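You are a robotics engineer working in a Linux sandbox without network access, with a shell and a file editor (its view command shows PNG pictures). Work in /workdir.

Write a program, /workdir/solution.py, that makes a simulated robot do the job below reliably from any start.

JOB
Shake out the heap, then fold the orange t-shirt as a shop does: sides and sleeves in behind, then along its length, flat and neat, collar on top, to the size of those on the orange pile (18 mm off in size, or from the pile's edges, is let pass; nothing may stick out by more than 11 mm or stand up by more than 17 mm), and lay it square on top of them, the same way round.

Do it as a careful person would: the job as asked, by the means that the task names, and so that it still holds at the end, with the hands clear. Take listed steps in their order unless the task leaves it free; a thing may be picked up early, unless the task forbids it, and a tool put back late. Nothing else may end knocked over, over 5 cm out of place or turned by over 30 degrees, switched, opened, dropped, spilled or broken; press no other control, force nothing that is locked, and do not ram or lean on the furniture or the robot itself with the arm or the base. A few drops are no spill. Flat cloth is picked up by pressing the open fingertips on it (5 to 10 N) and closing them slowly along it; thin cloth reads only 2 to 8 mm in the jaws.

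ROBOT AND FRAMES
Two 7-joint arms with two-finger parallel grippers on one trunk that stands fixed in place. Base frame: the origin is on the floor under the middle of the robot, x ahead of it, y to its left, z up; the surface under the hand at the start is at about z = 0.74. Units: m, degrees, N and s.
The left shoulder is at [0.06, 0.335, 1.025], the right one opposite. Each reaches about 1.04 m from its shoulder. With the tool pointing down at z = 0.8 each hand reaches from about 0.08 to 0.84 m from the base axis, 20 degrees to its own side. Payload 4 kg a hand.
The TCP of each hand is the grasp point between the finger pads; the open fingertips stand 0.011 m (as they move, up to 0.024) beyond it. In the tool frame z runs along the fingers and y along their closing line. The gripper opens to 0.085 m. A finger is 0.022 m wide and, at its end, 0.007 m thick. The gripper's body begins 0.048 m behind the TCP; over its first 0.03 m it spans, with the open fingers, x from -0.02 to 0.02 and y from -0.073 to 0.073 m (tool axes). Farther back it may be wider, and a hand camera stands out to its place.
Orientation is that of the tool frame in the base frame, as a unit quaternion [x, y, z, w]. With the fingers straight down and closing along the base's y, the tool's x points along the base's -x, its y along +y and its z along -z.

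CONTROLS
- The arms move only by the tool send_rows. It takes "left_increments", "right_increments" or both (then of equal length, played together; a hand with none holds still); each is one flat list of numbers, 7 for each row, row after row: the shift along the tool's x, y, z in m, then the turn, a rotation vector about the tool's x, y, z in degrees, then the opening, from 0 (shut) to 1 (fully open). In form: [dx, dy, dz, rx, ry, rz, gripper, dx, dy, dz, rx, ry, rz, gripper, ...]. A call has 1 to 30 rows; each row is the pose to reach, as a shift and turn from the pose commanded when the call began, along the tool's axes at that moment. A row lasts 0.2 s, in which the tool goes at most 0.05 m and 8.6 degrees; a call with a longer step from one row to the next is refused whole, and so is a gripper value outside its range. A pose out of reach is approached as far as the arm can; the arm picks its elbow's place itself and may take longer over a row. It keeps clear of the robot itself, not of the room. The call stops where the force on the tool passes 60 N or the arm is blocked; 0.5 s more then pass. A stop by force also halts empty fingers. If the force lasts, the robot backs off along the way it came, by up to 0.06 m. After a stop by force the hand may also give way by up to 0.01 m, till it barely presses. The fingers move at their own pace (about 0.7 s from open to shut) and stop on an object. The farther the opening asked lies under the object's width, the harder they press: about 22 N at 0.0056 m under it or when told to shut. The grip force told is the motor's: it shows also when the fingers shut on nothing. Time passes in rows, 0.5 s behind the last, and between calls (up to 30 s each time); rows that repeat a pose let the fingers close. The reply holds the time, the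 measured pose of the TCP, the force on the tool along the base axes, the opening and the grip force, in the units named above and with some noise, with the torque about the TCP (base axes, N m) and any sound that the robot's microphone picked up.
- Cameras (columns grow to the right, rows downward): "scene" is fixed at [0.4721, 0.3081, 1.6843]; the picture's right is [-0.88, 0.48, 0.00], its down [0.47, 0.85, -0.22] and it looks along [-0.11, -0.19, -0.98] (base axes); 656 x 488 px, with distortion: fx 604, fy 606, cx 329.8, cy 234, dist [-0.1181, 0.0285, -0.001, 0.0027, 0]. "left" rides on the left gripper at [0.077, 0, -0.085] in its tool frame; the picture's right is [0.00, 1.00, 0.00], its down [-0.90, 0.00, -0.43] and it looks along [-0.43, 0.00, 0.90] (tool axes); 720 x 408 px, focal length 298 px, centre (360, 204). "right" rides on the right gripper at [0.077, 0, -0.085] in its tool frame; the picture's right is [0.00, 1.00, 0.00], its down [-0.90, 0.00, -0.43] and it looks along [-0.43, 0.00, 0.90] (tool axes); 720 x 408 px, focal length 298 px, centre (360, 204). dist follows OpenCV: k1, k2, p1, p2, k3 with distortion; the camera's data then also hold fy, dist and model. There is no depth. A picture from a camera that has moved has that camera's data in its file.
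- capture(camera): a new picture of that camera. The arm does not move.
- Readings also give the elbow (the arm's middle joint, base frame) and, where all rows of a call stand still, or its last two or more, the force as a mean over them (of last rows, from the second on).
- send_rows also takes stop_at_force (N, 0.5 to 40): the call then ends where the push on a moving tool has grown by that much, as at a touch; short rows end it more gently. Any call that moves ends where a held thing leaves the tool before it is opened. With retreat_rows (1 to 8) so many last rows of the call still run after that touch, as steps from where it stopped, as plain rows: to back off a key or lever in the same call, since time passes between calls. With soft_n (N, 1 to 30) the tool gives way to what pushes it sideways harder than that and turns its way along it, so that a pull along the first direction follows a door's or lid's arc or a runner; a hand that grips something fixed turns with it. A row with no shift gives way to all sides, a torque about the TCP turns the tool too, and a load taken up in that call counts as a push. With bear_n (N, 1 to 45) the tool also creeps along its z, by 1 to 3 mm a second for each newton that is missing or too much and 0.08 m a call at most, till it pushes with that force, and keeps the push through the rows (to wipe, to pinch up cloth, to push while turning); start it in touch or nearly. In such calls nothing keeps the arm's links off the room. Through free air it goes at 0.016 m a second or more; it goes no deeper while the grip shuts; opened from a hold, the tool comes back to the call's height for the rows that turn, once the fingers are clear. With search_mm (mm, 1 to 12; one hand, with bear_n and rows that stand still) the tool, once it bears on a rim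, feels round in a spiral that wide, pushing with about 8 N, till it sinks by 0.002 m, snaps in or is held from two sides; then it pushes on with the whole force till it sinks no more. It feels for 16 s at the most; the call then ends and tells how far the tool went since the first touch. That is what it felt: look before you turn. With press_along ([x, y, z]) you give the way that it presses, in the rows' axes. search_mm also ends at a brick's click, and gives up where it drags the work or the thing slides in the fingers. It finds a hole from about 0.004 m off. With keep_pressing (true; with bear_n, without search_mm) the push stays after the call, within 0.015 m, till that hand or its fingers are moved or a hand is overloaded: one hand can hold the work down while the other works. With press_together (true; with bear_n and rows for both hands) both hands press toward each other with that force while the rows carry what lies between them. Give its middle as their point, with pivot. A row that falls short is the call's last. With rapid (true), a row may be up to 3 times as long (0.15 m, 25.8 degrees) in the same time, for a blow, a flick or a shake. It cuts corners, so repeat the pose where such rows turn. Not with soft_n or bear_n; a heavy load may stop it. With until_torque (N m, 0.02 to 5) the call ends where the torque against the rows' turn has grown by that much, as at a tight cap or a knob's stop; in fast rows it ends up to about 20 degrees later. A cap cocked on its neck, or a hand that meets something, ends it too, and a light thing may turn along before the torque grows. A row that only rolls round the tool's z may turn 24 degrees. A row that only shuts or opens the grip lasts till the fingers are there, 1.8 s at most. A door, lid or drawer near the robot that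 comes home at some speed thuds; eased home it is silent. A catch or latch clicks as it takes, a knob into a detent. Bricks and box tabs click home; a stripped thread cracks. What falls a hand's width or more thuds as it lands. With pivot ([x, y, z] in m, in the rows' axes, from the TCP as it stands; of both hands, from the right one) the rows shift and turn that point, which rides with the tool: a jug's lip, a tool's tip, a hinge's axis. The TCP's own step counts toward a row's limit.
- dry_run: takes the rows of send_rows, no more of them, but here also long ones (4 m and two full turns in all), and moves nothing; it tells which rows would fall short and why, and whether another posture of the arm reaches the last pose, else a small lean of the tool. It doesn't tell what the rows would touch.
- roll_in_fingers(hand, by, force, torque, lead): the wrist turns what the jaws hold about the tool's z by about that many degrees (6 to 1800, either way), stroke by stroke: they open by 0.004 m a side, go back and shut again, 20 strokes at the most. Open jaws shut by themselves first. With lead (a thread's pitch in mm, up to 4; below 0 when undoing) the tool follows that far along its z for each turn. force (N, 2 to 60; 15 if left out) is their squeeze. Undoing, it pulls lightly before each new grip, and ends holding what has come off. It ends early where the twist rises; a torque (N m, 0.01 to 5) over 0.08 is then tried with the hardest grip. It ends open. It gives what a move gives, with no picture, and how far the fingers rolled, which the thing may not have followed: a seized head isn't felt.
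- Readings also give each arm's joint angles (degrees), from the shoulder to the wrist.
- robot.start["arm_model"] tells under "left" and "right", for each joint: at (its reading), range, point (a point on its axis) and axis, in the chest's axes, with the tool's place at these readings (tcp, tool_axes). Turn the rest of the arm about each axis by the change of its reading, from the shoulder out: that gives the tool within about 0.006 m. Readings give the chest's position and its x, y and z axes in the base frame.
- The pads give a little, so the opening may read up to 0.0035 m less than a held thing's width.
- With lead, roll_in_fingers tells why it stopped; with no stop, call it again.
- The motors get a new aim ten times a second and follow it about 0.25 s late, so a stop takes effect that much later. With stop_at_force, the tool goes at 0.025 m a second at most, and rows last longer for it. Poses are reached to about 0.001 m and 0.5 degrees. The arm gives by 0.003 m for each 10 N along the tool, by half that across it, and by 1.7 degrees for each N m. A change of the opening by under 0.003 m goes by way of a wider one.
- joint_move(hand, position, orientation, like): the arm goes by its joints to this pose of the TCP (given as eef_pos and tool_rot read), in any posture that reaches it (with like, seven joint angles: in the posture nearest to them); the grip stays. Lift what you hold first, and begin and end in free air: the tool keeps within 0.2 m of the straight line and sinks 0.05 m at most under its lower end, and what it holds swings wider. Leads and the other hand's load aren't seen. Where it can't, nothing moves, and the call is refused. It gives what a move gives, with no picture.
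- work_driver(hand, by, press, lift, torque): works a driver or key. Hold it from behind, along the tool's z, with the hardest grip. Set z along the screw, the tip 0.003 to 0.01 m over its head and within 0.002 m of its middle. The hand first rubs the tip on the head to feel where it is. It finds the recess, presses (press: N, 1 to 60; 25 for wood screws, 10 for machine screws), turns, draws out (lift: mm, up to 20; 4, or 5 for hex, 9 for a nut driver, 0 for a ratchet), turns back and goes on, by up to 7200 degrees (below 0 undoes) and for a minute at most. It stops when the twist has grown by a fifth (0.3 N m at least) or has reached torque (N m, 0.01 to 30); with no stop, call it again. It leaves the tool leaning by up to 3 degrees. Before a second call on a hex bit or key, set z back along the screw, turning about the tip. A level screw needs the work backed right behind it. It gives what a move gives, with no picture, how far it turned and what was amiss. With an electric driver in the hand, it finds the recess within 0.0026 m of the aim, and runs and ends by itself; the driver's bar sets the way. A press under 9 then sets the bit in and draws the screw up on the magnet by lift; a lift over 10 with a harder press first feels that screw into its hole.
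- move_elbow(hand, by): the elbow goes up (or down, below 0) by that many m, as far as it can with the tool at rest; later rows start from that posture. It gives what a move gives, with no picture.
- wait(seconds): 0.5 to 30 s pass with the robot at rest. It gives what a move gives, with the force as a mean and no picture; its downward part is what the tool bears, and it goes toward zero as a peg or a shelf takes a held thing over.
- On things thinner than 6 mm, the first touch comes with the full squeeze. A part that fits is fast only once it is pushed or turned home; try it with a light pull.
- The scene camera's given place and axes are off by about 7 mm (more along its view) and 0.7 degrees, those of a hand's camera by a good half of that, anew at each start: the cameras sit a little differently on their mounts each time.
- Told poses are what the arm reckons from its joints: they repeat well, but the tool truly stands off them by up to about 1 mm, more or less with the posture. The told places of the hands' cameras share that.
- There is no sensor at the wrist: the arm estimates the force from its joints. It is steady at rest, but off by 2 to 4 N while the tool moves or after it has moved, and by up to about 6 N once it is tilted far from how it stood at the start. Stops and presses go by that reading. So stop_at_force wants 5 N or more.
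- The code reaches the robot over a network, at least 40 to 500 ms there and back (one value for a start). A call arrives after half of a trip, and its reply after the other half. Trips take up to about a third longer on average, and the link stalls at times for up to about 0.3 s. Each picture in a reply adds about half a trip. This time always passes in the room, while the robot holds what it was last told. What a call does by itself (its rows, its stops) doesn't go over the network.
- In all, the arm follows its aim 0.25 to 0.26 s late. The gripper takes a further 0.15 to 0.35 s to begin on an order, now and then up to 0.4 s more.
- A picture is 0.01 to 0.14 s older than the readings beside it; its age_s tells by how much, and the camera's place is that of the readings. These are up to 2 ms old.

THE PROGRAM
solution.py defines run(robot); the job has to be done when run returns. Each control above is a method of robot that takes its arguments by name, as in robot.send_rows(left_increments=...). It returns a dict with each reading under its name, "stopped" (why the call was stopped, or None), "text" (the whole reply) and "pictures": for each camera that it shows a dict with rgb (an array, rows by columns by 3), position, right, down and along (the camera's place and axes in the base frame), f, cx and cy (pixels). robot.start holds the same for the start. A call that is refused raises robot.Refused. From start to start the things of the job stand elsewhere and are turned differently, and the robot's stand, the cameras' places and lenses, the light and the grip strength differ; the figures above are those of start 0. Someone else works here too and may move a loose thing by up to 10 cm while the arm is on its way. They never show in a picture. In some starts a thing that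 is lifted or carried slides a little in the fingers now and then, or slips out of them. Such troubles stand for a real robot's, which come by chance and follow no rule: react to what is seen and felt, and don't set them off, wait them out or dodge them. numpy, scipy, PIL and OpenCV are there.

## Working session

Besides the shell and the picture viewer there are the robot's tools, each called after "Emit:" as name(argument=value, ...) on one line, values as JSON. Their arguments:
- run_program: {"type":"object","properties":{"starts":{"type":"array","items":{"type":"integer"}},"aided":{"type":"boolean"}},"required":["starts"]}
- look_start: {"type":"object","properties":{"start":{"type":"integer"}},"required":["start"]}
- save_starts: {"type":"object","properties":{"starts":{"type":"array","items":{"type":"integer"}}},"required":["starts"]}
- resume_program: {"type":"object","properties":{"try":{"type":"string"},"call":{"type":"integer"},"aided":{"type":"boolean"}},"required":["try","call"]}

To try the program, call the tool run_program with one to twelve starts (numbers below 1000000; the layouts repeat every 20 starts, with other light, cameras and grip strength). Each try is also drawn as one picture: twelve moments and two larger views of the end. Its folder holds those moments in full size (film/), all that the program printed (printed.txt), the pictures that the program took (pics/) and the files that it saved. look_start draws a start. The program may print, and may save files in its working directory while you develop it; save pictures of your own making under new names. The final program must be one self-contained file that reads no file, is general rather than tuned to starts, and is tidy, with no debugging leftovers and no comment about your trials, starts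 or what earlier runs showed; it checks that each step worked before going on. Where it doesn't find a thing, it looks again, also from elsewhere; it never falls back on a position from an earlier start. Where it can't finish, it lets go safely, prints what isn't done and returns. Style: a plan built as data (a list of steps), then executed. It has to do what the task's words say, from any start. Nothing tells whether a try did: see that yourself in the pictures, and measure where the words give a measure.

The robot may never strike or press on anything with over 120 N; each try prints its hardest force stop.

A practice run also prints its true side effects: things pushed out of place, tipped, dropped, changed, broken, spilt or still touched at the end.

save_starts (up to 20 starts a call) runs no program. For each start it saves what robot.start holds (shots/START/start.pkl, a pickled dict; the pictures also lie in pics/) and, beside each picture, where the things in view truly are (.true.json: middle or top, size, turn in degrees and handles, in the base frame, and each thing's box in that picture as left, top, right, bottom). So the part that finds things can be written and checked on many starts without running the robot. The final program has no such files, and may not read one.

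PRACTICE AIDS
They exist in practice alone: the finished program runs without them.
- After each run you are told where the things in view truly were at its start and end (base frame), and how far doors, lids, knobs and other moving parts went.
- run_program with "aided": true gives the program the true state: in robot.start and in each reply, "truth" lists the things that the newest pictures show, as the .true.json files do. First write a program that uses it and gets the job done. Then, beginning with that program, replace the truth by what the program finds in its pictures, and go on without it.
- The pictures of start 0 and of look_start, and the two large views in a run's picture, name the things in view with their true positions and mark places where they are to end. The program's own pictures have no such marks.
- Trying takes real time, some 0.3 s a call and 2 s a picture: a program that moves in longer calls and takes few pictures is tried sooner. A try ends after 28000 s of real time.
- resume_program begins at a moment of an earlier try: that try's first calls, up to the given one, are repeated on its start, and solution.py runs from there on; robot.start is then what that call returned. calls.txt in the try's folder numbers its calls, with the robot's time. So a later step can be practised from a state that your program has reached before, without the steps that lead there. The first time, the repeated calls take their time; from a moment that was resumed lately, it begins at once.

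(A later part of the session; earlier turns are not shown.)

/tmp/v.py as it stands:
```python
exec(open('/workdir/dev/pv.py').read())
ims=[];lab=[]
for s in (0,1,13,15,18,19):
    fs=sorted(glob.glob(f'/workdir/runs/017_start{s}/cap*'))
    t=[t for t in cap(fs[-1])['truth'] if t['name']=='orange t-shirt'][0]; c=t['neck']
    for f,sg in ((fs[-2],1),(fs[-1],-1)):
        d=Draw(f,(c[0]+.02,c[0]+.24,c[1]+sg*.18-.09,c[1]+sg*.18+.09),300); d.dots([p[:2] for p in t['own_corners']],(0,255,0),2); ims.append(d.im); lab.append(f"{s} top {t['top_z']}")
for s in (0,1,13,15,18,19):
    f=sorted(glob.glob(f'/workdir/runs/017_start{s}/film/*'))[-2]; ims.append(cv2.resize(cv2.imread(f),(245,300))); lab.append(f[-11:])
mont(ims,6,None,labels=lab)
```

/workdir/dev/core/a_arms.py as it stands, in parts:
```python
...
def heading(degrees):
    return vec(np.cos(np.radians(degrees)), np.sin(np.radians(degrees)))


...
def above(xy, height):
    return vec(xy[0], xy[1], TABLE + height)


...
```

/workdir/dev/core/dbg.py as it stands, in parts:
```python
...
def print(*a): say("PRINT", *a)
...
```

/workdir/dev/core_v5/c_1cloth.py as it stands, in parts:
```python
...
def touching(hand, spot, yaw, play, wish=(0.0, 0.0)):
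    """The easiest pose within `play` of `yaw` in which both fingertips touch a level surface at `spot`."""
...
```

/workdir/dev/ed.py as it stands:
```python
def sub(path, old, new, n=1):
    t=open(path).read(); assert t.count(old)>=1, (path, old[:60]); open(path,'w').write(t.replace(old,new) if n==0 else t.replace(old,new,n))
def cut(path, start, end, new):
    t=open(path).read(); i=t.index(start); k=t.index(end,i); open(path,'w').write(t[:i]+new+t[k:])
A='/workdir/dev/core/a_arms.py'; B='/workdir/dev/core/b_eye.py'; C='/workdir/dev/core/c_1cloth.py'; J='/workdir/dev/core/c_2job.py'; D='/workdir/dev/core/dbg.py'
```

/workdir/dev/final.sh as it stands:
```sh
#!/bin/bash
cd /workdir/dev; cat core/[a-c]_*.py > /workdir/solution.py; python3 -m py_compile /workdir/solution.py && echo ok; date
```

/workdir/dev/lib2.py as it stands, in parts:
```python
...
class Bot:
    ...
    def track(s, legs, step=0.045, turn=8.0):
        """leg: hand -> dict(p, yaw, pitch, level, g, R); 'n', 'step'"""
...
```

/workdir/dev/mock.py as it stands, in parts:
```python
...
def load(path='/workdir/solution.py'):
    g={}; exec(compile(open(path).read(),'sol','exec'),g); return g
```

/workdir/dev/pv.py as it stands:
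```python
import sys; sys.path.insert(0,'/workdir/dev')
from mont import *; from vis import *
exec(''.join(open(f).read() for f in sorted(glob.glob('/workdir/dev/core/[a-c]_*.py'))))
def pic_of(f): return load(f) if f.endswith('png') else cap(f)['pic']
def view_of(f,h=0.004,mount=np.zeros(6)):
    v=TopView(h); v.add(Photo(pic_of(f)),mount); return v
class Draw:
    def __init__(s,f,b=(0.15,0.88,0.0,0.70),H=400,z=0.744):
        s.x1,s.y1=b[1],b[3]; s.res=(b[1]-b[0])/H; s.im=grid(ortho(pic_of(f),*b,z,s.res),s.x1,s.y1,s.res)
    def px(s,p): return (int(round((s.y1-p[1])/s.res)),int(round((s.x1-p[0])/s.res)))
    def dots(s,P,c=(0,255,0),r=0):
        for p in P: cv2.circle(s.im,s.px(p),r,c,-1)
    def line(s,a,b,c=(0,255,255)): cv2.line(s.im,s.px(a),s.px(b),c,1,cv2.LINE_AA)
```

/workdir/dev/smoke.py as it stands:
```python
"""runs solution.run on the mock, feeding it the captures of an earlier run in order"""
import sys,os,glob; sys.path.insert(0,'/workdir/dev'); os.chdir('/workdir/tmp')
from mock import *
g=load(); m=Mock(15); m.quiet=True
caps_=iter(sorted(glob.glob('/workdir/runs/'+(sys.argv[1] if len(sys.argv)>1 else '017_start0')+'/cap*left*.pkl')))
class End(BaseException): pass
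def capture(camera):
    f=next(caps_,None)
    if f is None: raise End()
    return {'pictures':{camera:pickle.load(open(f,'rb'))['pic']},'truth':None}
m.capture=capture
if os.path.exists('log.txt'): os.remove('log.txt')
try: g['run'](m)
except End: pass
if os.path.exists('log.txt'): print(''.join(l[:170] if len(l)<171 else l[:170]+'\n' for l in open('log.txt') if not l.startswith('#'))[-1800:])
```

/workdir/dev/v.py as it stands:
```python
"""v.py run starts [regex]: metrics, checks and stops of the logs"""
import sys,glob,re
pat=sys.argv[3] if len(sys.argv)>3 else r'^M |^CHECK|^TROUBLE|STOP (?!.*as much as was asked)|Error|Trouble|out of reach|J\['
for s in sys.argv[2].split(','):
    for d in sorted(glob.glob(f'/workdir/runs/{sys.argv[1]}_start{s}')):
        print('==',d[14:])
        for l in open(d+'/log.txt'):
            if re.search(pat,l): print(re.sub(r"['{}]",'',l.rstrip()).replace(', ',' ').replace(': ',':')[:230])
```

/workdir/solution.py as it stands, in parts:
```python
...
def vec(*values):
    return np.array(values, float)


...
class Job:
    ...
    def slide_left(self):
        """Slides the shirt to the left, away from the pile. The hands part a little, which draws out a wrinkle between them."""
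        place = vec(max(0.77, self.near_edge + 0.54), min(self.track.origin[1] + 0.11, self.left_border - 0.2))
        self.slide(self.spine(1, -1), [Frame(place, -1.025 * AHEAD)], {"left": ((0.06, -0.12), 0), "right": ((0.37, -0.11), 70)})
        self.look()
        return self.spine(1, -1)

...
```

```bash
cd /workdir/dev; grep -E "^(M|CHECK|PRINT|Trace)" ../runs/068_start112/log.txt | cut -c1-260; cat slv.py; python3 slv.py 1 068:112
```

```text
M turn_face_down {'o': [772, 339], 'b': 0.0, 'L': 478, 'let': 0, 1: [165, 169, 169, 204, 169, 221], -1: [171, 169, 171, 222, 152, 239], 'area': [31, 47], 'hem': [-6, 0, 2]}
M slide_left {'o': [766, 433], 'b': -0.0, 'L': 476, 'let': 0, 1: [171, 171, 169, 206, 163, 223], -1: [171, 171, 173, 203, 154, 217], 'area': [30, 21], 'hem': [-10, 0, 4]}
M slide_left {'o': [769, 430], 'b': -0.7, 'L': 474, 'let': 0, 1: [171, 172, 169, 243, 156, 257], -1: [172, 172, 171, 206, 126, 206], 'area': [58, 26], 'hem': [-12, 1, 4]}
CHECK True
"""slv.py side(1/-1) run:start ... : the sleeve before and after its slide, in the shirt's frame"""
exec(open('/workdir/dev/pv.py').read())
import re,ast
side=int(sys.argv[1]); ims=[]; lab=[]
before,after=("turn_face_down","slide_left") if side==1 else ("fold_right","slide_aslant")
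def crop(f,o,b):
    fr=Frame(np.array(o)/1000,-heading(b)); A,C=np.meshgrid(np.arange(0.24,0.50,0.0014),side*np.arange(0.12,0.30,0.0014),indexing='ij')
    P=fr.origin+A[...,None]*fr.along+C[...,None]*fr.across; P=np.dstack([P,np.full(A.shape,0.748)]); ph=Photo(pic_of(f)); r,c=(x.astype(np.float32) for x in ph.pixels(P,np.zeros(6)))
    im=cv2.remap(ph.camera['rgb'],c,r,cv2.INTER_CUBIC)[...,::-1].astype(np.float32); g=im[...,2]; m=np.median(g[:,:20]); return np.clip(im*(190/m),0,255).astype(np.uint8)
for a in sys.argv[2:]:
    run,s=a.split(':'); d=f'/workdir/runs/{run}_start{s}'; caps=[]; prev=None; fresh=True
    for l in open(d+'/log.txt'):
        m=re.match(r'#(\d+) cap (\d+) ',l)
        if re.search(r'/(release|slip_off|slide) ',l): fresh=True
        if m and fresh and 'calibrate' not in l: last=glob.glob(d+f'/cap_{int(m.group(2)):03d}*')[0]; fresh=False
        if l.startswith('M '+before) or l.startswith('M '+after):
            D=ast.literal_eval(l.split(' ',2)[2]); 
            if 'o' not in D or side not in D: continue
            im=crop(last,D['o'],D['b'])
            if l.startswith('M '+before): prev=(im,D[side][-1])
            elif prev: ims+=[np.hstack([prev[0],im])]; lab+=[f"{s}: {prev[1]}>{D[side][-1]}"]
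mont(ims,min(6,len(ims)),None,labels=lab)
```

View /workdir/tmp/a.jpg

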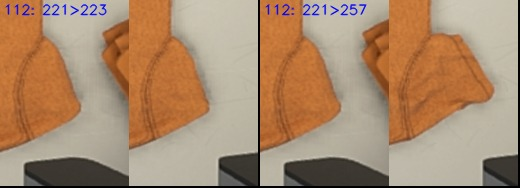

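```bash
cd /workdir/dev; sh final.sh; awk '{ if (length($0)>130) c++ } END {print c, NR}' /workdir/solution.py; python3 -m pyflakes /workdir/solution.py 2>&1 | head; timeout 400 python3 smoke.py 055_start100 2>&1 | tail -12 | cut -c1-200; cp /workdir/solution.py sol_069.py
```

```text
ok
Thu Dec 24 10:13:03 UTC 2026
 1246
python3.13: No module named pyflakes
smooth_right: the right hand cannot touch the table at [0.44 0.56].
Not right yet: smooth out the right sleeve.
```

```bash
cd /workdir/dev; cat > /tmp/t1.py <<'E'
import sys; sys.path.insert(0,'/workdir/dev')
from mock import *
g=load(); globals().update({k:v for k,v in g.items() if not k.startswith('__')})
for x in (0.36,0.39,0.42,0.45,0.47,0.5):
    ok=[]
    for y in np.arange(0.45,0.66,0.005):
        try: touching("right",above((x,y),.004),70-180,5,20*heading(70)); ok.append(y)
        except Trouble: pass
    print(x,round(max(ok),3) if ok else None)
E
python3 /tmp/t1.py; python3 v.py 055 100 '^M (turn|slide|fold)' | cut -c1-200
```

```text
0.36 0.57
0.39 0.56
0.42 0.55
0.45 0.535
0.47 0.525
0.5 0.51
== 055_start100
M turn_face_down o:[799 304] b:-1.9 L:485 let:0 1:[171 170 173 211 176 239] -1:[171 170 172 227 170 233] hem:[-1 1 -2]
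M slide_left o:[799 401] b:-2.9 L:484 let:0 1:[173 172 174 221 177 245] -1:[170 171 173 223 171 224] hem:[-3 1 -2]
M fold_right o:[801 401] b:-2.9 L:485 let:0 1:[103 108 106 104 102 108] -1:[168 169 171 223 172 224] hem:[-1 1 -7]
M slide_aslant o:[877 419] b:39.2 L:482 let:0 1:[104 108 107 106 104 108] -1:[168 171 174 257 170 265] hem:[-3 1 -5]
M fold_left o:[877 422] b:39.3 L:484 let:0 1:[105 109 109 108 106 109] -1:[106 109 108 107 105 109] hem:[-5 1 -2]
M slide_straight o:[790 223] b:0.0 L:486 let:0 1:[101 105 107 107 107 109] -1:[103 105 105 103 103 107] hem:[-6 0 -4]
```

```bash
cd /workdir/dev; cat > /tmp/e.py <<'E'
import sys; sys.path.insert(0,'/workdir/dev')
from ed import *
sub(J,'''        place = vec(max(0.77, self.near_edge + 0.54), min(self.track.origin[1] + 0.11, self.left_border - 0.2))
''','''        ahead = max(0.77, self.near_edge + 0.54)
        within_reach = 0.815 - ahead / 2
        place = vec(ahead, min(self.track.origin[1] + 0.11, self.left_border - 0.2, within_reach))
''')
E
python3 /tmp/e.py; sh final.sh; timeout 550 python3 m14.py 1 2>&1 | grep -v "shelf\|j2\|wall" | grep -i "trouble\|error\|^[0-9]" | cut -c1-200; timeout 400 python3 smoke.py 054_start66 2>&1 | tail -5 | cut -c1-200; cp /workdir/solution.py sol_069.py
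```

```text
ok
267.29999999999995
258.0999999999999
270.7
270.39999999999986
272.4
267.59999999999997
269.49999999999994
smooth_right: an edge of the shirt is not where it should be.
Not right yet: smooth out the right sleeve.
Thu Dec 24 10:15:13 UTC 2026
```

Emit:
run_program(starts=[120,121,122,125,126,127,130,131,134,136,137,139])

```text
start 120: the program ran to its end; ended at 552 s after 215 calls; force stops 0; side effects: none; picture: runs/069_start120/film.png
truly, at the start (base frame, m): orange t-shirt middle [0.486, 0.308, 0.776], its own corners (two of the hem, then the upper outer ends) [[0.559, 0.304, 0.743], [0.474, 0.287, 0.76], [0.47, 0.409, 0.741], [0.54, 0.231, 0.741]], the middle of its top edge [0.393, 0.356, 0.742], 17% lying open; folded orange t-shirt middle [0.448, -0.059, 0.771], turned -80.0 degrees; folded orange t-shirt middle [0.459, -0.047, 0.75], turned -82.0 degrees; pink wiping cloth middle [0.625, 0.759, 0.766], its own corners [[0.66, 0.67, 0.754], [0.649, 0.741, 0.745], [0.591, 0.881, 0.786], [0.663, 0.7, 0.777]], 24% lying open; grey school sock middle [0.446, 0.814, 0.748], its own corners (two of the hem, then the upper outer ends) [[0.48, 0.956, 0.749], [0.38, 0.82, 0.749], [0.456, 0.662, 0.75], [0.505, 0.69, 0.751]], the middle of its top edge [0.45, 0.842, 0.745], 100% lying open; sock tray middle [0.4, 0.813, 0.746], turned -90.0 degrees; grey school sock middle [0.362, 0.814, 0.748], its own corners (two of the hem, then the upper outer ends) [[0.397, 0.956, 0.749], [0.296, 0.82, 0.749], [0.372, 0.662, 0.75], [0.421, 0.69, 0.751]], the middle of its top edge [0.366, 0.842, 0.745], 100% lying open; washing tray middle [0.645, 0.813, 0.757], turned -90.0 degrees
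truly, at the end (base frame, m): orange t-shirt middle [0.433, -0.068, 0.792], its own corners (two of the hem, then the upper outer ends) [[0.557, 0.01, 0.794], [0.571, -0.104, 0.787], [0.415, -0.039, 0.791], [0.386, -0.072, 0.79]], the middle of its top edge [0.546, -0.065, 0.788], 30% lying open; folded orange t-shirt middle [0.437, -0.058, 0.771], turned -82.0 degrees; folded orange t-shirt middle [0.458, -0.047, 0.75], turned -82.0 degrees; shirt tub middle [0.689, -0.362, 0.775], turned -1.0 degrees
The shirt lies folded on the pile.

start 121: the program ran to its end; ended at 831 s after 378 calls; force stops 0; side effects: none; picture: runs/069_start121/film.png
truly, at the start (base frame, m): orange t-shirt middle [0.444, 0.322, 0.776], its own corners (two of the hem, then the upper outer ends) [[0.371, 0.326, 0.743], [0.456, 0.344, 0.76], [0.459, 0.221, 0.741], [0.39, 0.399, 0.741]], the middle of its top edge [0.537, 0.274, 0.742], 17% lying open; folded orange t-shirt middle [0.396, -0.075, 0.771], turned -79.0 degrees; folded orange t-shirt middle [0.407, -0.063, 0.75], turned -81.0 degrees
truly, at the end (base frame, m): orange t-shirt middle [0.375, -0.075, 0.793], its own corners (two of the hem, then the upper outer ends) [[0.494, -0.008, 0.791], [0.516, -0.095, 0.795], [0.356, -0.046, 0.799], [0.314, -0.069, 0.788]], the middle of its top edge [0.489, -0.061, 0.787], 30% lying open; shirt tub middle [0.619, -0.356, 0.775], turned 1.0 degrees; folded orange t-shirt middle [0.407, -0.063, 0.75], turned -81.0 degrees
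Not right yet: fold the shirt along its length.
The shirt lies folded on the pile.

start 122: the program ran to its end; ended at 431 s after 186 calls; force stops 0; side effects: none; picture: runs/069_start122/film.png
truly, at the start (base frame, m): orange t-shirt middle [0.444, 0.322, 0.776], its own corners (two of the hem, then the upper outer ends) [[0.371, 0.326, 0.743], [0.456, 0.343, 0.76], [0.46, 0.221, 0.741], [0.39, 0.399, 0.741]], the middle of its top edge [0.537, 0.274, 0.742], 17% lying open; pink wiping cloth middle [0.576, 0.758, 0.766], its own corners [[0.61, 0.67, 0.754], [0.599, 0.741, 0.745], [0.541, 0.881, 0.786], [0.614, 0.699, 0.777]], 24% lying open; folded orange t-shirt middle [0.383, -0.071, 0.771], turned -80.0 degrees; folded orange t-shirt middle [0.395, -0.058, 0.75], turned -83.0 degrees; grey school sock middle [0.396, 0.814, 0.748], its own corners (two of the hem, then the upper outer ends) [[0.431, 0.955, 0.749], [0.33, 0.82, 0.749], [0.406, 0.662, 0.75], [0.455, 0.69, 0.751]], the middle of its top edge [0.401, 0.842, 0.745], 100% lying open; sock tray middle [0.35, 0.813, 0.746], turned -90.0 degrees; washing tray middle [0.595, 0.813, 0.757], turned -90.0 degrees; grey school sock middle [0.312, 0.814, 0.748], its own corners (two of the hem, then the upper outer ends) [[0.347, 0.955, 0.749], [0.246, 0.82, 0.749], [0.322, 0.662, 0.75], [0.371, 0.69, 0.751]], the middle of its top edge [0.317, 0.842, 0.745], 100% lying open; blue wiping cloth middle [0.595, 0.9, 0.762], its own corners [[0.639, 0.883, 0.745], [0.583, 0.809, 0.746], [0.58, 0.938, 0.775], [0.653, 0.986, 0.757]], 24% lying open
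truly, at the end (base frame, m): orange t-shirt middle [0.361, -0.075, 0.793], its own corners (two of the hem, then the upper outer ends) [[0.494, -0.02, 0.794], [0.495, -0.106, 0.791], [0.336, -0.056, 0.794], [0.308, -0.098, 0.789]], the middle of its top edge [0.472, -0.044, 0.789], 29% lying open; folded orange t-shirt middle [0.383, -0.071, 0.771], turned -80.0 degrees; shirt tub middle [0.64, -0.355, 0.775], turned 0.0 degrees; folded orange t-shirt middle [0.395, -0.058, 0.75], turned -83.0 degrees
The shirt lies folded on the pile.

start 125: the program ran to its end; ended at 912 s after 382 calls; force stops 0; side effects: none; picture: runs/069_start125/film.png
truly, at the start (base frame, m): orange t-shirt middle [0.444, 0.322, 0.776], its own corners (two of the hem, then the upper outer ends) [[0.371, 0.326, 0.743], [0.456, 0.343, 0.76], [0.46, 0.221, 0.741], [0.39, 0.399, 0.741]], the middle of its top edge [0.537, 0.274, 0.742], 17% lying open; folded orange t-shirt middle [0.434, -0.054, 0.771], turned -90.0 degrees; folded orange t-shirt middle [0.442, -0.051, 0.75], turned -92.0 degrees; pink wiping cloth middle [0.576, 0.758, 0.766], its own corners [[0.61, 0.67, 0.754], [0.599, 0.741, 0.745], [0.541, 0.881, 0.786], [0.614, 0.699, 0.777]], 24% lying open; grey school sock middle [0.396, 0.814, 0.748], its own corners (two of the hem, then the upper outer ends) [[0.431, 0.955, 0.749], [0.33, 0.82, 0.749], [0.406, 0.662, 0.75], [0.455, 0.69, 0.751]], the middle of its top edge [0.401, 0.842, 0.745], 100% lying open
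truly, at the end (base frame, m): orange t-shirt middle [0.417, -0.055, 0.792], its own corners (two of the hem, then the upper outer ends) [[0.558, -0.021, 0.79], [0.535, -0.114, 0.799], [0.409, -0.021, 0.796], [0.385, -0.069, 0.787]], the middle of its top edge [0.529, -0.056, 0.788], 30% lying open; folded orange t-shirt middle [0.432, -0.054, 0.771], turned -90.0 degrees; shirt tub middle [0.623, -0.359, 0.775], turned 2.0 degrees; folded orange t-shirt middle [0.442, -0.051, 0.75], turned -92.0 degrees
Not right yet: smooth out the left sleeve.
Not right yet: smooth out the left sleeve.
The shirt lies folded on the pile.

start 126: the program ran to its end; ended at 326 s after 162 calls; force stops 0; side effects: none; picture: runs/069_start126/film.png
truly, at the start (base frame, m): orange t-shirt middle [0.444, 0.322, 0.776], its own corners (two of the hem, then the upper outer ends) [[0.371, 0.326, 0.743], [0.456, 0.344, 0.76], [0.459, 0.221, 0.741], [0.39, 0.399, 0.741]], the middle of its top edge [0.537, 0.274, 0.742], 17% lying open; folded orange t-shirt middle [0.366, -0.069, 0.771], turned -87.0 degrees; folded orange t-shirt middle [0.376, -0.063, 0.75], turned -90.0 degrees
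truly, at the end (base frame, m): orange t-shirt middle [0.346, -0.075, 0.793], its own corners (two of the hem, then the upper outer ends) [[0.486, -0.038, 0.79], [0.476, -0.125, 0.793], [0.339, -0.047, 0.795], [0.301, -0.103, 0.786]], the middle of its top edge [0.457, -0.055, 0.788], 29% lying open; shirt tub middle [0.638, -0.354, 0.775], turned 0.0 degrees; folded orange t-shirt middle [0.377, -0.064, 0.75], turned -89.0 degrees
The shirt lies folded on the pile.

start 127: the program ran to its end; ended at 310 s after 151 calls; force stops 0; side effects: none; picture: runs/069_start127/film.png
truly, at the start (base frame, m): orange t-shirt middle [0.444, 0.322, 0.776], its own corners (two of the hem, then the upper outer ends) [[0.371, 0.326, 0.743], [0.456, 0.343, 0.76], [0.46, 0.221, 0.741], [0.39, 0.399, 0.741]], the middle of its top edge [0.537, 0.274, 0.742], 17% lying open; folded orange t-shirt middle [0.433, -0.058, 0.771], turned -85.0 degrees; folded orange t-shirt middle [0.445, -0.05, 0.75], turned -88.0 degrees; pink wiping cloth middle [0.576, 0.758, 0.766], its own corners [[0.61, 0.67, 0.754], [0.599, 0.741, 0.745], [0.541, 0.881, 0.786], [0.614, 0.699, 0.777]], 24% lying open; grey school sock middle [0.396, 0.814, 0.748], its own corners (two of the hem, then the upper outer ends) [[0.431, 0.955, 0.749], [0.33, 0.82, 0.749], [0.406, 0.662, 0.75], [0.455, 0.69, 0.751]], the middle of its top edge [0.401, 0.842, 0.745], 100% lying open
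truly, at the end (base frame, m): orange t-shirt middle [0.417, -0.056, 0.793], its own corners (two of the hem, then the upper outer ends) [[0.555, 0.012, 0.793], [0.535, -0.112, 0.789], [0.417, -0.025, 0.805], [0.382, -0.081, 0.791]], the middle of its top edge [0.528, -0.027, 0.788], 30% lying open; shirt tub middle [0.64, -0.355, 0.775], turned 0.0 degrees; folded orange t-shirt middle [0.445, -0.05, 0.75], turned -88.0 degrees
The shirt lies folded on the pile.

start 130: the program did not end by itself; ended at 21 s after 10 calls; force stops 0; side effects: the physics blew up; club tee is still touched; picture: runs/069_start130/film.png
truly, at the start (base frame, m): orange t-shirt middle [0.436, 0.308, 0.776], its own corners (two of the hem, then the upper outer ends) [[0.509, 0.304, 0.743], [0.424, 0.287, 0.76], [0.42, 0.409, 0.741], [0.49, 0.231, 0.741]], the middle of its top edge [0.343, 0.356, 0.742], 17% lying open; folded orange t-shirt middle [0.421, -0.026, 0.771], turned -70.0 degrees; folded orange t-shirt middle [0.43, -0.014, 0.75], turned -73.0 degrees
shake_out: the left hand cannot reach [-1.57  1.07  2.01].
Not right yet: shake out the heap.

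start 131: the program ran to its end; ended at 482 s after 184 calls; force stops 0; side effects: none; picture: runs/069_start131/film.png
truly, at the start (base frame, m): orange t-shirt middle [0.436, 0.308, 0.776], its own corners (two of the hem, then the upper outer ends) [[0.509, 0.304, 0.743], [0.424, 0.287, 0.76], [0.42, 0.409, 0.741], [0.49, 0.231, 0.741]], the middle of its top edge [0.343, 0.356, 0.742], 17% lying open; folded orange t-shirt middle [0.429, -0.049, 0.771], turned -92.0 degrees; folded orange t-shirt middle [0.438, -0.048, 0.75], turned -95.0 degrees; grey school sock middle [0.396, 0.814, 0.748], its own corners (two of the hem, then the upper outer ends) [[0.43, 0.956, 0.749], [0.33, 0.82, 0.749], [0.406, 0.662, 0.75], [0.455, 0.69, 0.751]], the middle of its top edge [0.4, 0.842, 0.745], 100% lying open; grey school sock middle [0.312, 0.814, 0.748], its own corners (two of the hem, then the upper outer ends) [[0.347, 0.956, 0.749], [0.246, 0.82, 0.749], [0.322, 0.662, 0.75], [0.371, 0.69, 0.751]], the middle of its top edge [0.316, 0.842, 0.745], 100% lying open; sock tray middle [0.35, 0.813, 0.746], turned -90.0 degrees; pink wiping cloth middle [0.575, 0.759, 0.766], its own corners [[0.61, 0.67, 0.754], [0.599, 0.741, 0.745], [0.541, 0.881, 0.786], [0.613, 0.7, 0.777]], 24% lying open; washing tray middle [0.595, 0.813, 0.757], turned -90.0 degrees
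truly, at the end (base frame, m): orange t-shirt middle [0.412, -0.049, 0.793], its own corners (two of the hem, then the upper outer ends) [[0.547, -0.022, 0.796], [0.542, -0.104, 0.791], [0.419, -0.003, 0.8], [0.384, -0.064, 0.786]], the middle of its top edge [0.522, -0.066, 0.788], 29% lying open; folded orange t-shirt middle [0.429, -0.049, 0.771], turned -92.0 degrees; shirt tub middle [0.64, -0.355, 0.775], turned 0.0 degrees; folded orange t-shirt middle [0.438, -0.048, 0.75], turned -95.0 degrees
The shirt lies folded on the pile.

start 134: the program ran to its end; ended at 532 s after 205 calls; force stops 0; side effects: none; picture: runs/069_start134/film.png
truly, at the start (base frame, m): orange t-shirt middle [0.536, 0.258, 0.776], its own corners (two of the hem, then the upper outer ends) [[0.609, 0.254, 0.743], [0.524, 0.237, 0.76], [0.52, 0.359, 0.741], [0.59, 0.181, 0.741]], the middle of its top edge [0.443, 0.306, 0.742], 17% lying open; folded orange t-shirt middle [0.543, -0.087, 0.771], turned -84.0 degrees; grey school sock middle [0.496, 0.764, 0.748], its own corners (two of the hem, then the upper outer ends) [[0.53, 0.906, 0.749], [0.43, 0.77, 0.749], [0.506, 0.612, 0.75], [0.555, 0.64, 0.751]], the middle of its top edge [0.5, 0.792, 0.745], 100% lying open; folded orange t-shirt middle [0.555, -0.078, 0.75], turned -86.0 degrees; grey school sock middle [0.412, 0.764, 0.748], its own corners (two of the hem, then the upper outer ends) [[0.447, 0.906, 0.749], [0.346, 0.77, 0.749], [0.422, 0.612, 0.75], [0.471, 0.64, 0.751]], the middle of its top edge [0.416, 0.792, 0.745], 100% lying open; sock tray middle [0.45, 0.763, 0.746], turned -90.0 degrees; pink wiping cloth middle [0.676, 0.709, 0.766], its own corners [[0.71, 0.62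, 0.754], [0.699, 0.691, 0.745], [0.641, 0.831, 0.786], [0.713, 0.65, 0.777]], 24% lying open; washing tray middle [0.695, 0.763, 0.757], turned -90.0 degrees; blue wiping cloth middle [0.695, 0.85, 0.762], its own corners [[0.738, 0.833, 0.745], [0.682, 0.76, 0.746], [0.68, 0.888, 0.775], [0.753, 0.937, 0.757]], 24% lying open
truly, at the end (base frame, m): orange t-shirt middle [0.528, -0.094, 0.793], its own corners (two of the hem, then the upper outer ends) [[0.663, -0.024, 0.798], [0.663, -0.132, 0.791], [0.506, -0.1, 0.801], [0.48, -0.094, 0.793]], the middle of its top edge [0.64, -0.09, 0.787], 30% lying open; folded orange t-shirt middle [0.539, -0.087, 0.771], turned -85.0 degrees; folded orange t-shirt middle [0.554, -0.078, 0.75], turned -87.0 degrees; shirt tub middle [0.749, -0.408, 0.775], turned -1.0 degrees
The shirt lies folded on the pile.

start 136: the program ran to its end; ended at 2457 s after 1037 calls; force stops 1, the hardest at 60 N; side effects: wash tray was pushed out of place; blue cloth was pushed out of place; pink cloth was pushed out of place; picture: runs/069_start136/film.png
truly, at the start (base frame, m): orange t-shirt middle [0.436, 0.308, 0.776], its own corners (two of the hem, then the upper outer ends) [[0.509, 0.304, 0.743], [0.424, 0.287, 0.76], [0.42, 0.409, 0.741], [0.49, 0.231, 0.741]], the middle of its top edge [0.343, 0.356, 0.742], 17% lying open; folded orange t-shirt middle [0.437, -0.046, 0.771], turned -77.0 degrees; folded orange t-shirt middle [0.447, -0.033, 0.75], turned -80.0 degrees
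truly, at the end (base frame, m): orange t-shirt middle [0.669, 0.261, 0.755], its own corners (two of the hem, then the upper outer ends) [[0.85, 0.435, 0.753], [0.893, 0.36, 0.754], [0.577, 0.191, 0.754], [0.571, 0.206, 0.772]], the middle of its top edge [0.504, 0.15, 0.742], 54% lying open; folded orange t-shirt middle [0.437, -0.046, 0.771], turned -77.0 degrees; shirt tub middle [0.659, -0.36, 0.775], turned -1.0 degrees; folded orange t-shirt middle [0.447, -0.033, 0.75], turned -80.0 degrees
shake_out: the left hand has no cloth in it.
Not right yet: shake out the heap.
take_stock: a move fell short (stopped in row 5 (left hand): the force on the tool passed its limit at 60 N (the readings are from after the stop); the commanded pose is now the measured one).
Not right yet: lay it on the pile.
take_stock: the cloth is not in sight.
take_stock: the cloth is not in sight.
shake_out: the right hand has no cloth in it.
Not right yet: shake out the heap.
smooth_right: a move fell short (out of reach).
Not right yet: smooth out the right sleeve.
take_stock: a move fell short (out of reach).
shake_out: a move fell short (out of reach).
Not right yet: shake out the heap.
take_stock: a move fell short (stopped in row 7 (left hand): the held thing left the tool; the commanded pose is now the measured one).
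Not right yet: fold in the right side and sleeve.
Not right yet: shake out the heap.
Not right yet: shake out the heap.
smooth_right: a move fell short (out of reach).
Not right yet: smooth out the right sleeve.
Not right yet: fold in the right side and sleeve.
shake_out: no sleeve shows.
Not right yet: shake out the heap.
Not right yet: fold in the left side and sleeve.
Not done: fold in the left side and sleeve; slide the shirt alongside the pile; fold the shirt along its length; slide it in line with the pile; lay it on the pile

start 137: the program ran to its end; ended at 493 s after 212 calls; force stops 0; side effects: none; picture: runs/069_start137/film.png
truly, at the start (base frame, m): orange t-shirt middle [0.436, 0.308, 0.776], its own corners (two of the hem, then the upper outer ends) [[0.509, 0.304, 0.743], [0.424, 0.287, 0.76], [0.42, 0.409, 0.741], [0.49, 0.231, 0.741]], the middle of its top edge [0.343, 0.356, 0.742], 17% lying open; folded orange t-shirt middle [0.418, -0.062, 0.771], turned -96.0 degrees; folded orange t-shirt middle [0.427, -0.065, 0.75], turned -98.0 degrees; pink wiping cloth middle [0.575, 0.759, 0.766], its own corners [[0.61, 0.67, 0.754], [0.599, 0.741, 0.745], [0.541, 0.881, 0.786], [0.613, 0.7, 0.777]], 24% lying open; grey school sock middle [0.396, 0.814, 0.748], its own corners (two of the hem, then the upper outer ends) [[0.43, 0.956, 0.749], [0.33, 0.82, 0.749], [0.406, 0.662, 0.75], [0.455, 0.69, 0.751]], the middle of its top edge [0.4, 0.842, 0.745], 100% lying open; sock tray middle [0.35, 0.813, 0.746], turned -90.0 degrees; grey school sock middle [0.312, 0.814, 0.748], its own corners (two of the hem, then the upper outer ends) [[0.347, 0.956, 0.749], [0.246, 0.82, 0.749], [0.322, 0.662, 0.75], [0.371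, 0.69, 0.751]], the middle of its top edge [0.316, 0.842, 0.745], 100% lying open; washing tray middle [0.595, 0.813, 0.757], turned -90.0 degrees
truly, at the end (base frame, m): orange t-shirt middle [0.4, -0.066, 0.793], its own corners (two of the hem, then the upper outer ends) [[0.542, -0.03, 0.79], [0.521, -0.134, 0.789], [0.367, -0.04, 0.787], [0.351, -0.045, 0.799]], the middle of its top edge [0.511, -0.092, 0.789], 29% lying open; folded orange t-shirt middle [0.413, -0.06, 0.771], turned -97.0 degrees; shirt tub middle [0.64, -0.355, 0.775], turned 0.0 degrees; folded orange t-shirt middle [0.426, -0.065, 0.75], turned -99.0 degrees
The shirt lies folded on the pile.

start 139: the program ran to its end; ended at 487 s after 204 calls; force stops 0; side effects: none; picture: runs/069_start139/film.png
truly, at the start (base frame, m): orange t-shirt middle [0.436, 0.308, 0.776], its own corners (two of the hem, then the upper outer ends) [[0.509, 0.304, 0.743], [0.424, 0.287, 0.76], [0.42, 0.409, 0.741], [0.49, 0.231, 0.741]], the middle of its top edge [0.343, 0.356, 0.742], 17% lying open; folded orange t-shirt middle [0.436, -0.069, 0.771], turned -80.0 degrees; folded orange t-shirt middle [0.447, -0.057, 0.75], turned -83.0 degrees
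truly, at the end (base frame, m): orange t-shirt middle [0.416, -0.07, 0.793], its own corners (two of the hem, then the upper outer ends) [[0.545, -0.008, 0.798], [0.551, -0.099, 0.791], [0.388, -0.038, 0.803], [0.391, -0.099, 0.786]], the middle of its top edge [0.532, -0.044, 0.787], 29% lying open; shirt tub middle [0.606, -0.358, 0.775], turned -2.0 degrees; folded orange t-shirt middle [0.447, -0.057, 0.75], turned -83.0 degrees
The shirt lies folded on the pile.
```

```bash
cd /workdir/dev; cat ../runs/069_start130/calls.txt | cut -c1-330; cat replay.py | cut -c1-220; (for s in 120 121 122 125 126 127 130 131 134 136 137 139; do python3 replay.py 069 $s > /tmp/rp_$s.txt 2>&1 & done; wait); tail -n 2 /tmp/rp_1*.txt | cut -c1-150
```

```text
1 4.9 s send_rows
2 5.2 s capture
3 6.6 s move_elbow
4 10.5 s send_rows
5 10.8 s capture
6 12.3 s move_elbow
7 15.5 s send_rows
8 15.7 s capture
9 19.2 s send_rows
10 21.3 s send_rows
"""replay.py run start: feeds an unaided try's pictures to its own solution.py (+dbg hooks) on the mock; writes log.txt and cap_*.pkl into the run's folder"""
import sys,os,glob,json; sys.path.insert(0,'/workdir/dev')
from mock import *; from mont import load as load_png
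d=f'/workdir/runs/{sys.argv[1]}_start{sys.argv[2]}'; os.chdir(d)
for f in glob.glob('cap_*')+glob.glob('log.txt'): os.remove(f)
g={}; exec(compile(open('solution.py').read()+open('/workdir/dev/core/dbg.py').read()+'\ndef main(robot):\n    instrument(); real_run(robot)\n','sol','exec'),g)
Fed=type('Fed',(Mock,),{}); m=Fed(int(sys.argv[2])%20); m.quiet=True
n=sum('capture' in l for l in open('calls.txt'))
pics=iter(sorted(glob.glob('pics/*_left.png'),key=lambda f:int(f.split('/')[-1].split('_')[0]))[1:n+1])
class End(BaseException): pass
def capture(camera):
    f=next(pics,None)
    if f is None: raise End()
    p=load_png(f); real=np.array(p['position']); a,R,_,_=fk('left',m.q['left'])
    if np.linalg.norm(a+R@[.077,0,-.085]-real)>.03: g['say']('OUT OF STEP',f); raise End()
    return {'pictures':{camera:p},'truth':None}
m.capture=capture
try: g['run'](m)
except End: pass
==> /tmp/rp_120.txt <==

==> /tmp/rp_121.txt <==

==> /tmp/rp_122.txt <==

==> /tmp/rp_125.txt <==

==> /tmp/rp_126.txt <==

==> /tmp/rp_127.txt <==

==> /tmp/rp_130.txt <==

==> /tmp/rp_131.txt <==

==> /tmp/rp_134.txt <==

==> /tmp/rp_136.txt <==

==> /tmp/rp_137.txt <==

==> /tmp/rp_139.txt <==
```

View /workdir/runs/069_start130/film.png

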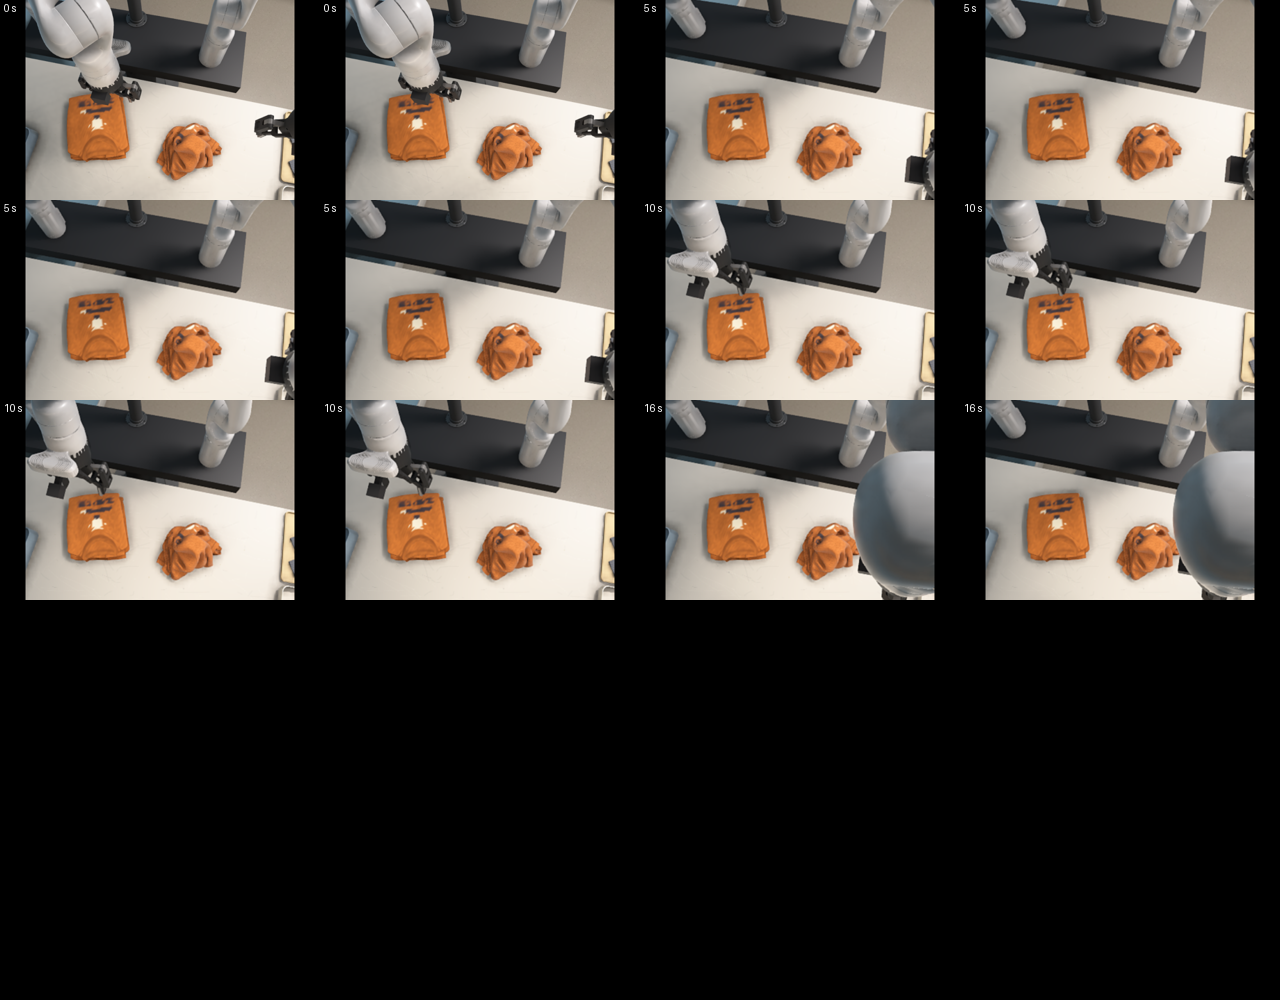

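```bash
cd /workdir/dev; cat ../runs/069_start130/log.txt | cut -c1-260 | head -24; echo; cat st.py | head -20 | cut -c1-200; python3 st.py 069 | cut -c1-420
```

```text
STEP survey call 0 t 0
#1 r0 t4 succeeds/do/survey L[0.51, 0.446, 1.199] w85.0 F0 R[0.47, -0.26, 1.012] w38.2 F0 
#2 cap 1 left succeeds/do/survey 
#3 r1 t5 find_pile/find_folded/ease R[0.47, -0.26, 1.012] w38.2 F0 E[0.18, -0.29, 1.43] 
#4 r1 t8 survey/find_pile/find_folded L[0.386, 0.01, 1.079] w85.0 F0 R[0.47, -0.26, 1.012] w38.3 F0 
#5 cap 2 left survey/find_pile/find_folded 
#6 r2 t10 look/find_shirt/ease L[0.386, 0.01, 1.079] w85.0 F0 E[0.14, 0.27, 1.43] 
#7 r3 t13 survey/look/find_shirt L[0.51, 0.38, 1.199] w85.0 F0 R[0.47, -0.26, 1.012] w38.3 F0 
#8 cap 3 left survey/look/find_shirt 
STATE {'tr': 0.349, 'lane': [0.208, 0.374], 'lw': 0.52, 'pile': [0.4221, -0.022], 'pa': [0.9468, 0.3219], 'ps': [0.2302, 0.2073], 'mount': [0.0, 0.0, 0.0, 0.0, 0.0, 0.0]}
CHECK sees_shirt True 
STEP shake_out call 8 t 13
#9 r3 t16 nip/pinch/come_down L[0.487, 0.226, 0.774] w38.3 F0 
#10 r4 t19 shake_out/nip/pinch L[0.482, 0.244, 0.774] w4.0 F0 
#11 r4 t23 do/shake_out/draw_out L[0.571, 0.474, 1.336] w4.0 F0 R[0.47, -0.26, 1.012] w38.3 F0 
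#12 r4 t24 shake_out/draw_out/shake L[0.571, 0.474, 1.336] w4.0 F0 
#13 r4 t28 do/shake_out/draw_out L[0.358, 0.174, 0.792] w4.0 F0 
#14 r4 t31 shake_out/draw_out/release L[0.358, 0.143, 0.882] w38.3 F0 
#15 r5 t34 shake_out/look/find_shirt L[0.51, 0.38, 1.199] w85.0 F0 R[0.47, -0.26, 1.012] w38.3 F0 

"""st.py run starts: one line per start with the steps, times and outcomes"""
import sys,glob,re
for s in sys.argv[2].split(','):
    for d in sorted(glob.glob(f'/workdir/runs/{sys.argv[1]}_start{s}'),key=lambda d:int(d.split('start')[-1])):
        out=[]; lays=''
        for l in open(d+'/log.txt'):
            if l.startswith('STEP'): w=l.split(); out.append(f"{w[1].replace('fold_','').replace('slide_','s_')}@{w[3]}"); lays=''
            elif l.startswith('CHECK ') and '(back)' not in l: out[-1]+='' if 'True' in l else '!'
            elif l.startswith('PRINT') and 'Not right' not in l: out[-1]+='['+l[6:].strip().split(': ')[-1][:44]+']'
            elif 'draw_out/release' in l: out[-1]+='d'
            elif 'lay_toward_robot/release' in l: out[-1]+='l'
            elif 'STOP' in l and 'as much as was asked' not in l: out[-1]+='<'+l.split()[0]+' '+l.split('STOP')[1][:30]+'>'
        print(d.split('start')[-1]+':',' '.join(out[1:]))Traceback (most recent call last):
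  File "/workdir/dev/st.py", line 3, in <module>
    for s in sys.argv[2].split(','):
             ~~~~~~~~^^^
IndexError: list index out of range
```

```bash
cd /workdir/dev; python3 v.py 069 '*' '^M (packet|heights)' | cut -c1-150; grep -c . ../runs/069_start136/log.txt; tail -3 ../runs/069_start136/log.txt | cut -c1-200
```

```text
== 069_start120
M packet [234 216] out 7 pile [236 213] off [270 237] -10.7 over 284 let 817
M heights [12 25 34 43 45] sure 0.84
M packet [235 214] out 6 pile [231 209] off [280 6] 0.9 over 284 let 781
M packet [236 223] out 6 pile [231 209] off [-3 -6] -0.8 over 11 let 870
M heights [12 22 29 34 34] sure 0.86
== 069_start121
M packet [224 214] out 8 pile [236 213] off [320 228] -9.1 over 333 let 587
M packet [224 214] out 8 pile [232 209] off [321 220] -9.6 over 336 let 573
M heights [15 25 38 48 57] sure 0.82
M heights [17 26 41 50 60] sure 0.81
M packet [234 215] out 6 pile [232 209] off [316 223] -10.5 over 330 let 656
M heights [13 26 36 39 39] sure 0.85
M packet [237 215] out 6 pile [231 210] off [281 2] 1.7 over 288 let 659
M packet [243 218] out 2 pile [231 210] off [-5 0] 1.1 over 9 let 695
M heights [13 24 31 38 39] sure 0.86
== 069_start122
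M packet [237 212] out 3 pile [235 212] off [322 236] -8.7 over 333 let 766
M heights [11 25 33 44 45] sure 0.84
M packet [239 210] out 5 pile [232 210] off [280 2] 1.1 over 281 let 713
M packet [242 213] out 4 pile [231 210] off [-5 -3] -0.4 over 7 let 742
M heights [15 26 35 39 40] sure 0.85
== 069_start125
M packet [235 210] out 7 pile [230 208] off [225 259] -2.5 over 264 let 743
M heights [17 27 36 40 41] sure 0.85
M packet [236 207] out 8 pile [230 208] off [277 4] 1.2 over 280 let 719
M packet [246 209] out 5 pile [232 208] off [-1 -2] -2.6 over 12 let 794
M heights [13 25 31 35 36] sure 0.85
== 069_start126
M packet [242 209] out 5 pile [232 207] off [299 244] -3.0 over 310 let 729
M heights [15 26 34 40 42] sure 0.85
M packet [243 208] out 3 pile [234 213] off [285 2] -0.3 over 289 let 713
M packet [249 211] out 4 pile [234 213] off [-5 -2] -1.7 over 11 let 784
M heights [16 27 33 35 36] sure 0.84
== 069_start127
M packet [236 209] out 8 pile [229 206] off [253 246] -5.5 over 270 let 745
M heights [10 23 29 36 40] sure 0.84
M packet [237 207] out 7 pile [230 209] off [279 2] 0.5 over 287 let 699
M packet [241 211] out 4 pile [230 209] off [1 0] 0.4 over 6 let 772
M heights [13 25 32 34 35] sure 0.85
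== 069_start130
== 069_start131
M packet [235 211] out 3 pile [231 208] off [225 274] 2.1 over 273 let 767
M heights [18 27 34 38 39] sure 0.85
M packet [238 208] out 3 pile [230 209] off [280 4] 0.5 over 285 let 756
M packet [244 210] out 1 pile [231 209] off [-1 -4] -0.9 over 7 let 811
M heights [12 23 29 32 33] sure 0.85
== 069_start134
M packet [238 220] out 7 pile [235 214] off [199 255] -4.5 over 270 let 722
M heights [10 26 35 38 39] sure 0.86
M packet [235 217] out 5 pile [232 209] off [280 3] 2.1 over 285 let 804
M packet [241 219] out 7 pile [232 209] off [0 -5] -0.9 over 10 let 725
M heights [10 24 31 37 38] sure 0.86
== 069_start136
== 069_start137
M packet [236 215] out 6 pile [232 210] off [218 296] 4.4 over 300 let 656
M heights [10 27 37 43 44] sure 0.85
M packet [237 212] out 6 pile [231 209] off [280 3] 0.3 over 283 let 678
M packet [238 217] out 5 pile [232 209] off [-1 -7] 0.0 over 12 let 734
M heights [10 24 34 39 39] sure 0.84
== 069_start139
M packet [238 219] out 7 pile [230 208] off [268 236] -10.5 over 291 let 771
M heights [21 28 38 41 41] sure 0.85
M packet [239 215] out 5 pile [234 211] off [283 1] 0.5 over 289 let 744
M packet [242 217] out 5 pile [234 211] off [-6 -2] -0.8 over 7 let 860
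M heights [22 28 35 39 40] sure 0.83
21
#15 r5 t32 shake_out/draw_out/release L[0.364, 0.126, 0.882] w38.3 F0 
#16 r5 t35 shake_out/look/find_shirt L[0.516, 0.363, 1.199] w85.0 F0 R[0.47, -0.26, 1.012] w38.3 F0 
OUT OF STEP pics/024_left.png
```

```bash
cd /workdir/runs/069_start136; ls; ls pics | wc -l; ls film; head -40 calls.txt | tr '\n' ';'; echo; grep -v "send_rows$\|capture$\|move_elbow$" calls.txt | head; ls pics | head -20 | tr '\n' ' '; cat pics/024_left.json 2>/dev/null | head -30 | tr -d '\n '
```

```text
calls.txt
cap_001_left_survey.pkl
cap_002_left_find_folded.pkl
cap_003_left_find_shirt.pkl
film
film.png
log.txt
pics
printed.txt
solution.py
394
00_0s.png
01_51s.png
02_127s.png
03_207s.png
04_323s.png
05_638s.png
06_792s.png
07_1092s.png
08_1351s.png
09_1665s.png
10_2280s.png
11_2457s.png
1 1.0 s move_elbow;2 5.0 s send_rows;3 5.2 s capture;4 6.4 s move_elbow;5 10.3 s send_rows;6 10.5 s capture;7 11.8 s move_elbow;8 15.0 s send_rows;9 15.1 s capture;10 18.6 s send_rows;11 21.3 s send_rows;12 22.7 s send_rows;13 25.2 s send_rows;14 28.3 s send_rows;15 29.3 s move_elbow;16 32.2 s send_rows;17 33.2 s move_elbow;18 36.8 s send_rows;19 37.0 s capture;20 38.3 s move_elbow;21 39.2 s move_elbow;22 43.1 s send_rows;23 43.3 s capture;24 44.5 s move_elbow;25 47.8 s send_rows;26 48.0 s capture;27 51.2 s send_rows;28 53.9 s send_rows;29 57.6 s send_rows;30 59.2 s send_rows;31 63.6 s send_rows;32 66.1 s send_rows;33 67.1 s move_elbow;34 70.2 s send_rows;35 70.4 s capture;36 71.6 s move_elbow;37 76.0 s send_rows;38 78.7 s send_rows;39 82.2 s send_rows;40 85.6 s send_rows;
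262 605.3 s joint_move
000_left.json 000_left.png 000_right.json 000_right.png 000_scene.json 000_scene.png 003_left.json 003_left.png 008_left.json 008_left.png 011_left.json 011_left.png 024_left.json 024_left.png 029_left.json 029_left.png 033_left.json 033_left.png 046_left.json 046_left.png {"position":[0.4398,0.0134,1.1803],"right":[-0.0072,-1.0,-0.0015],"down":[-0.9793,0.0067,0.2025],"along":[-0.2024,0.0029,-0.9793],"f":298.3,"cx":360.0,"cy":204.0,"age_s":0.043}
```

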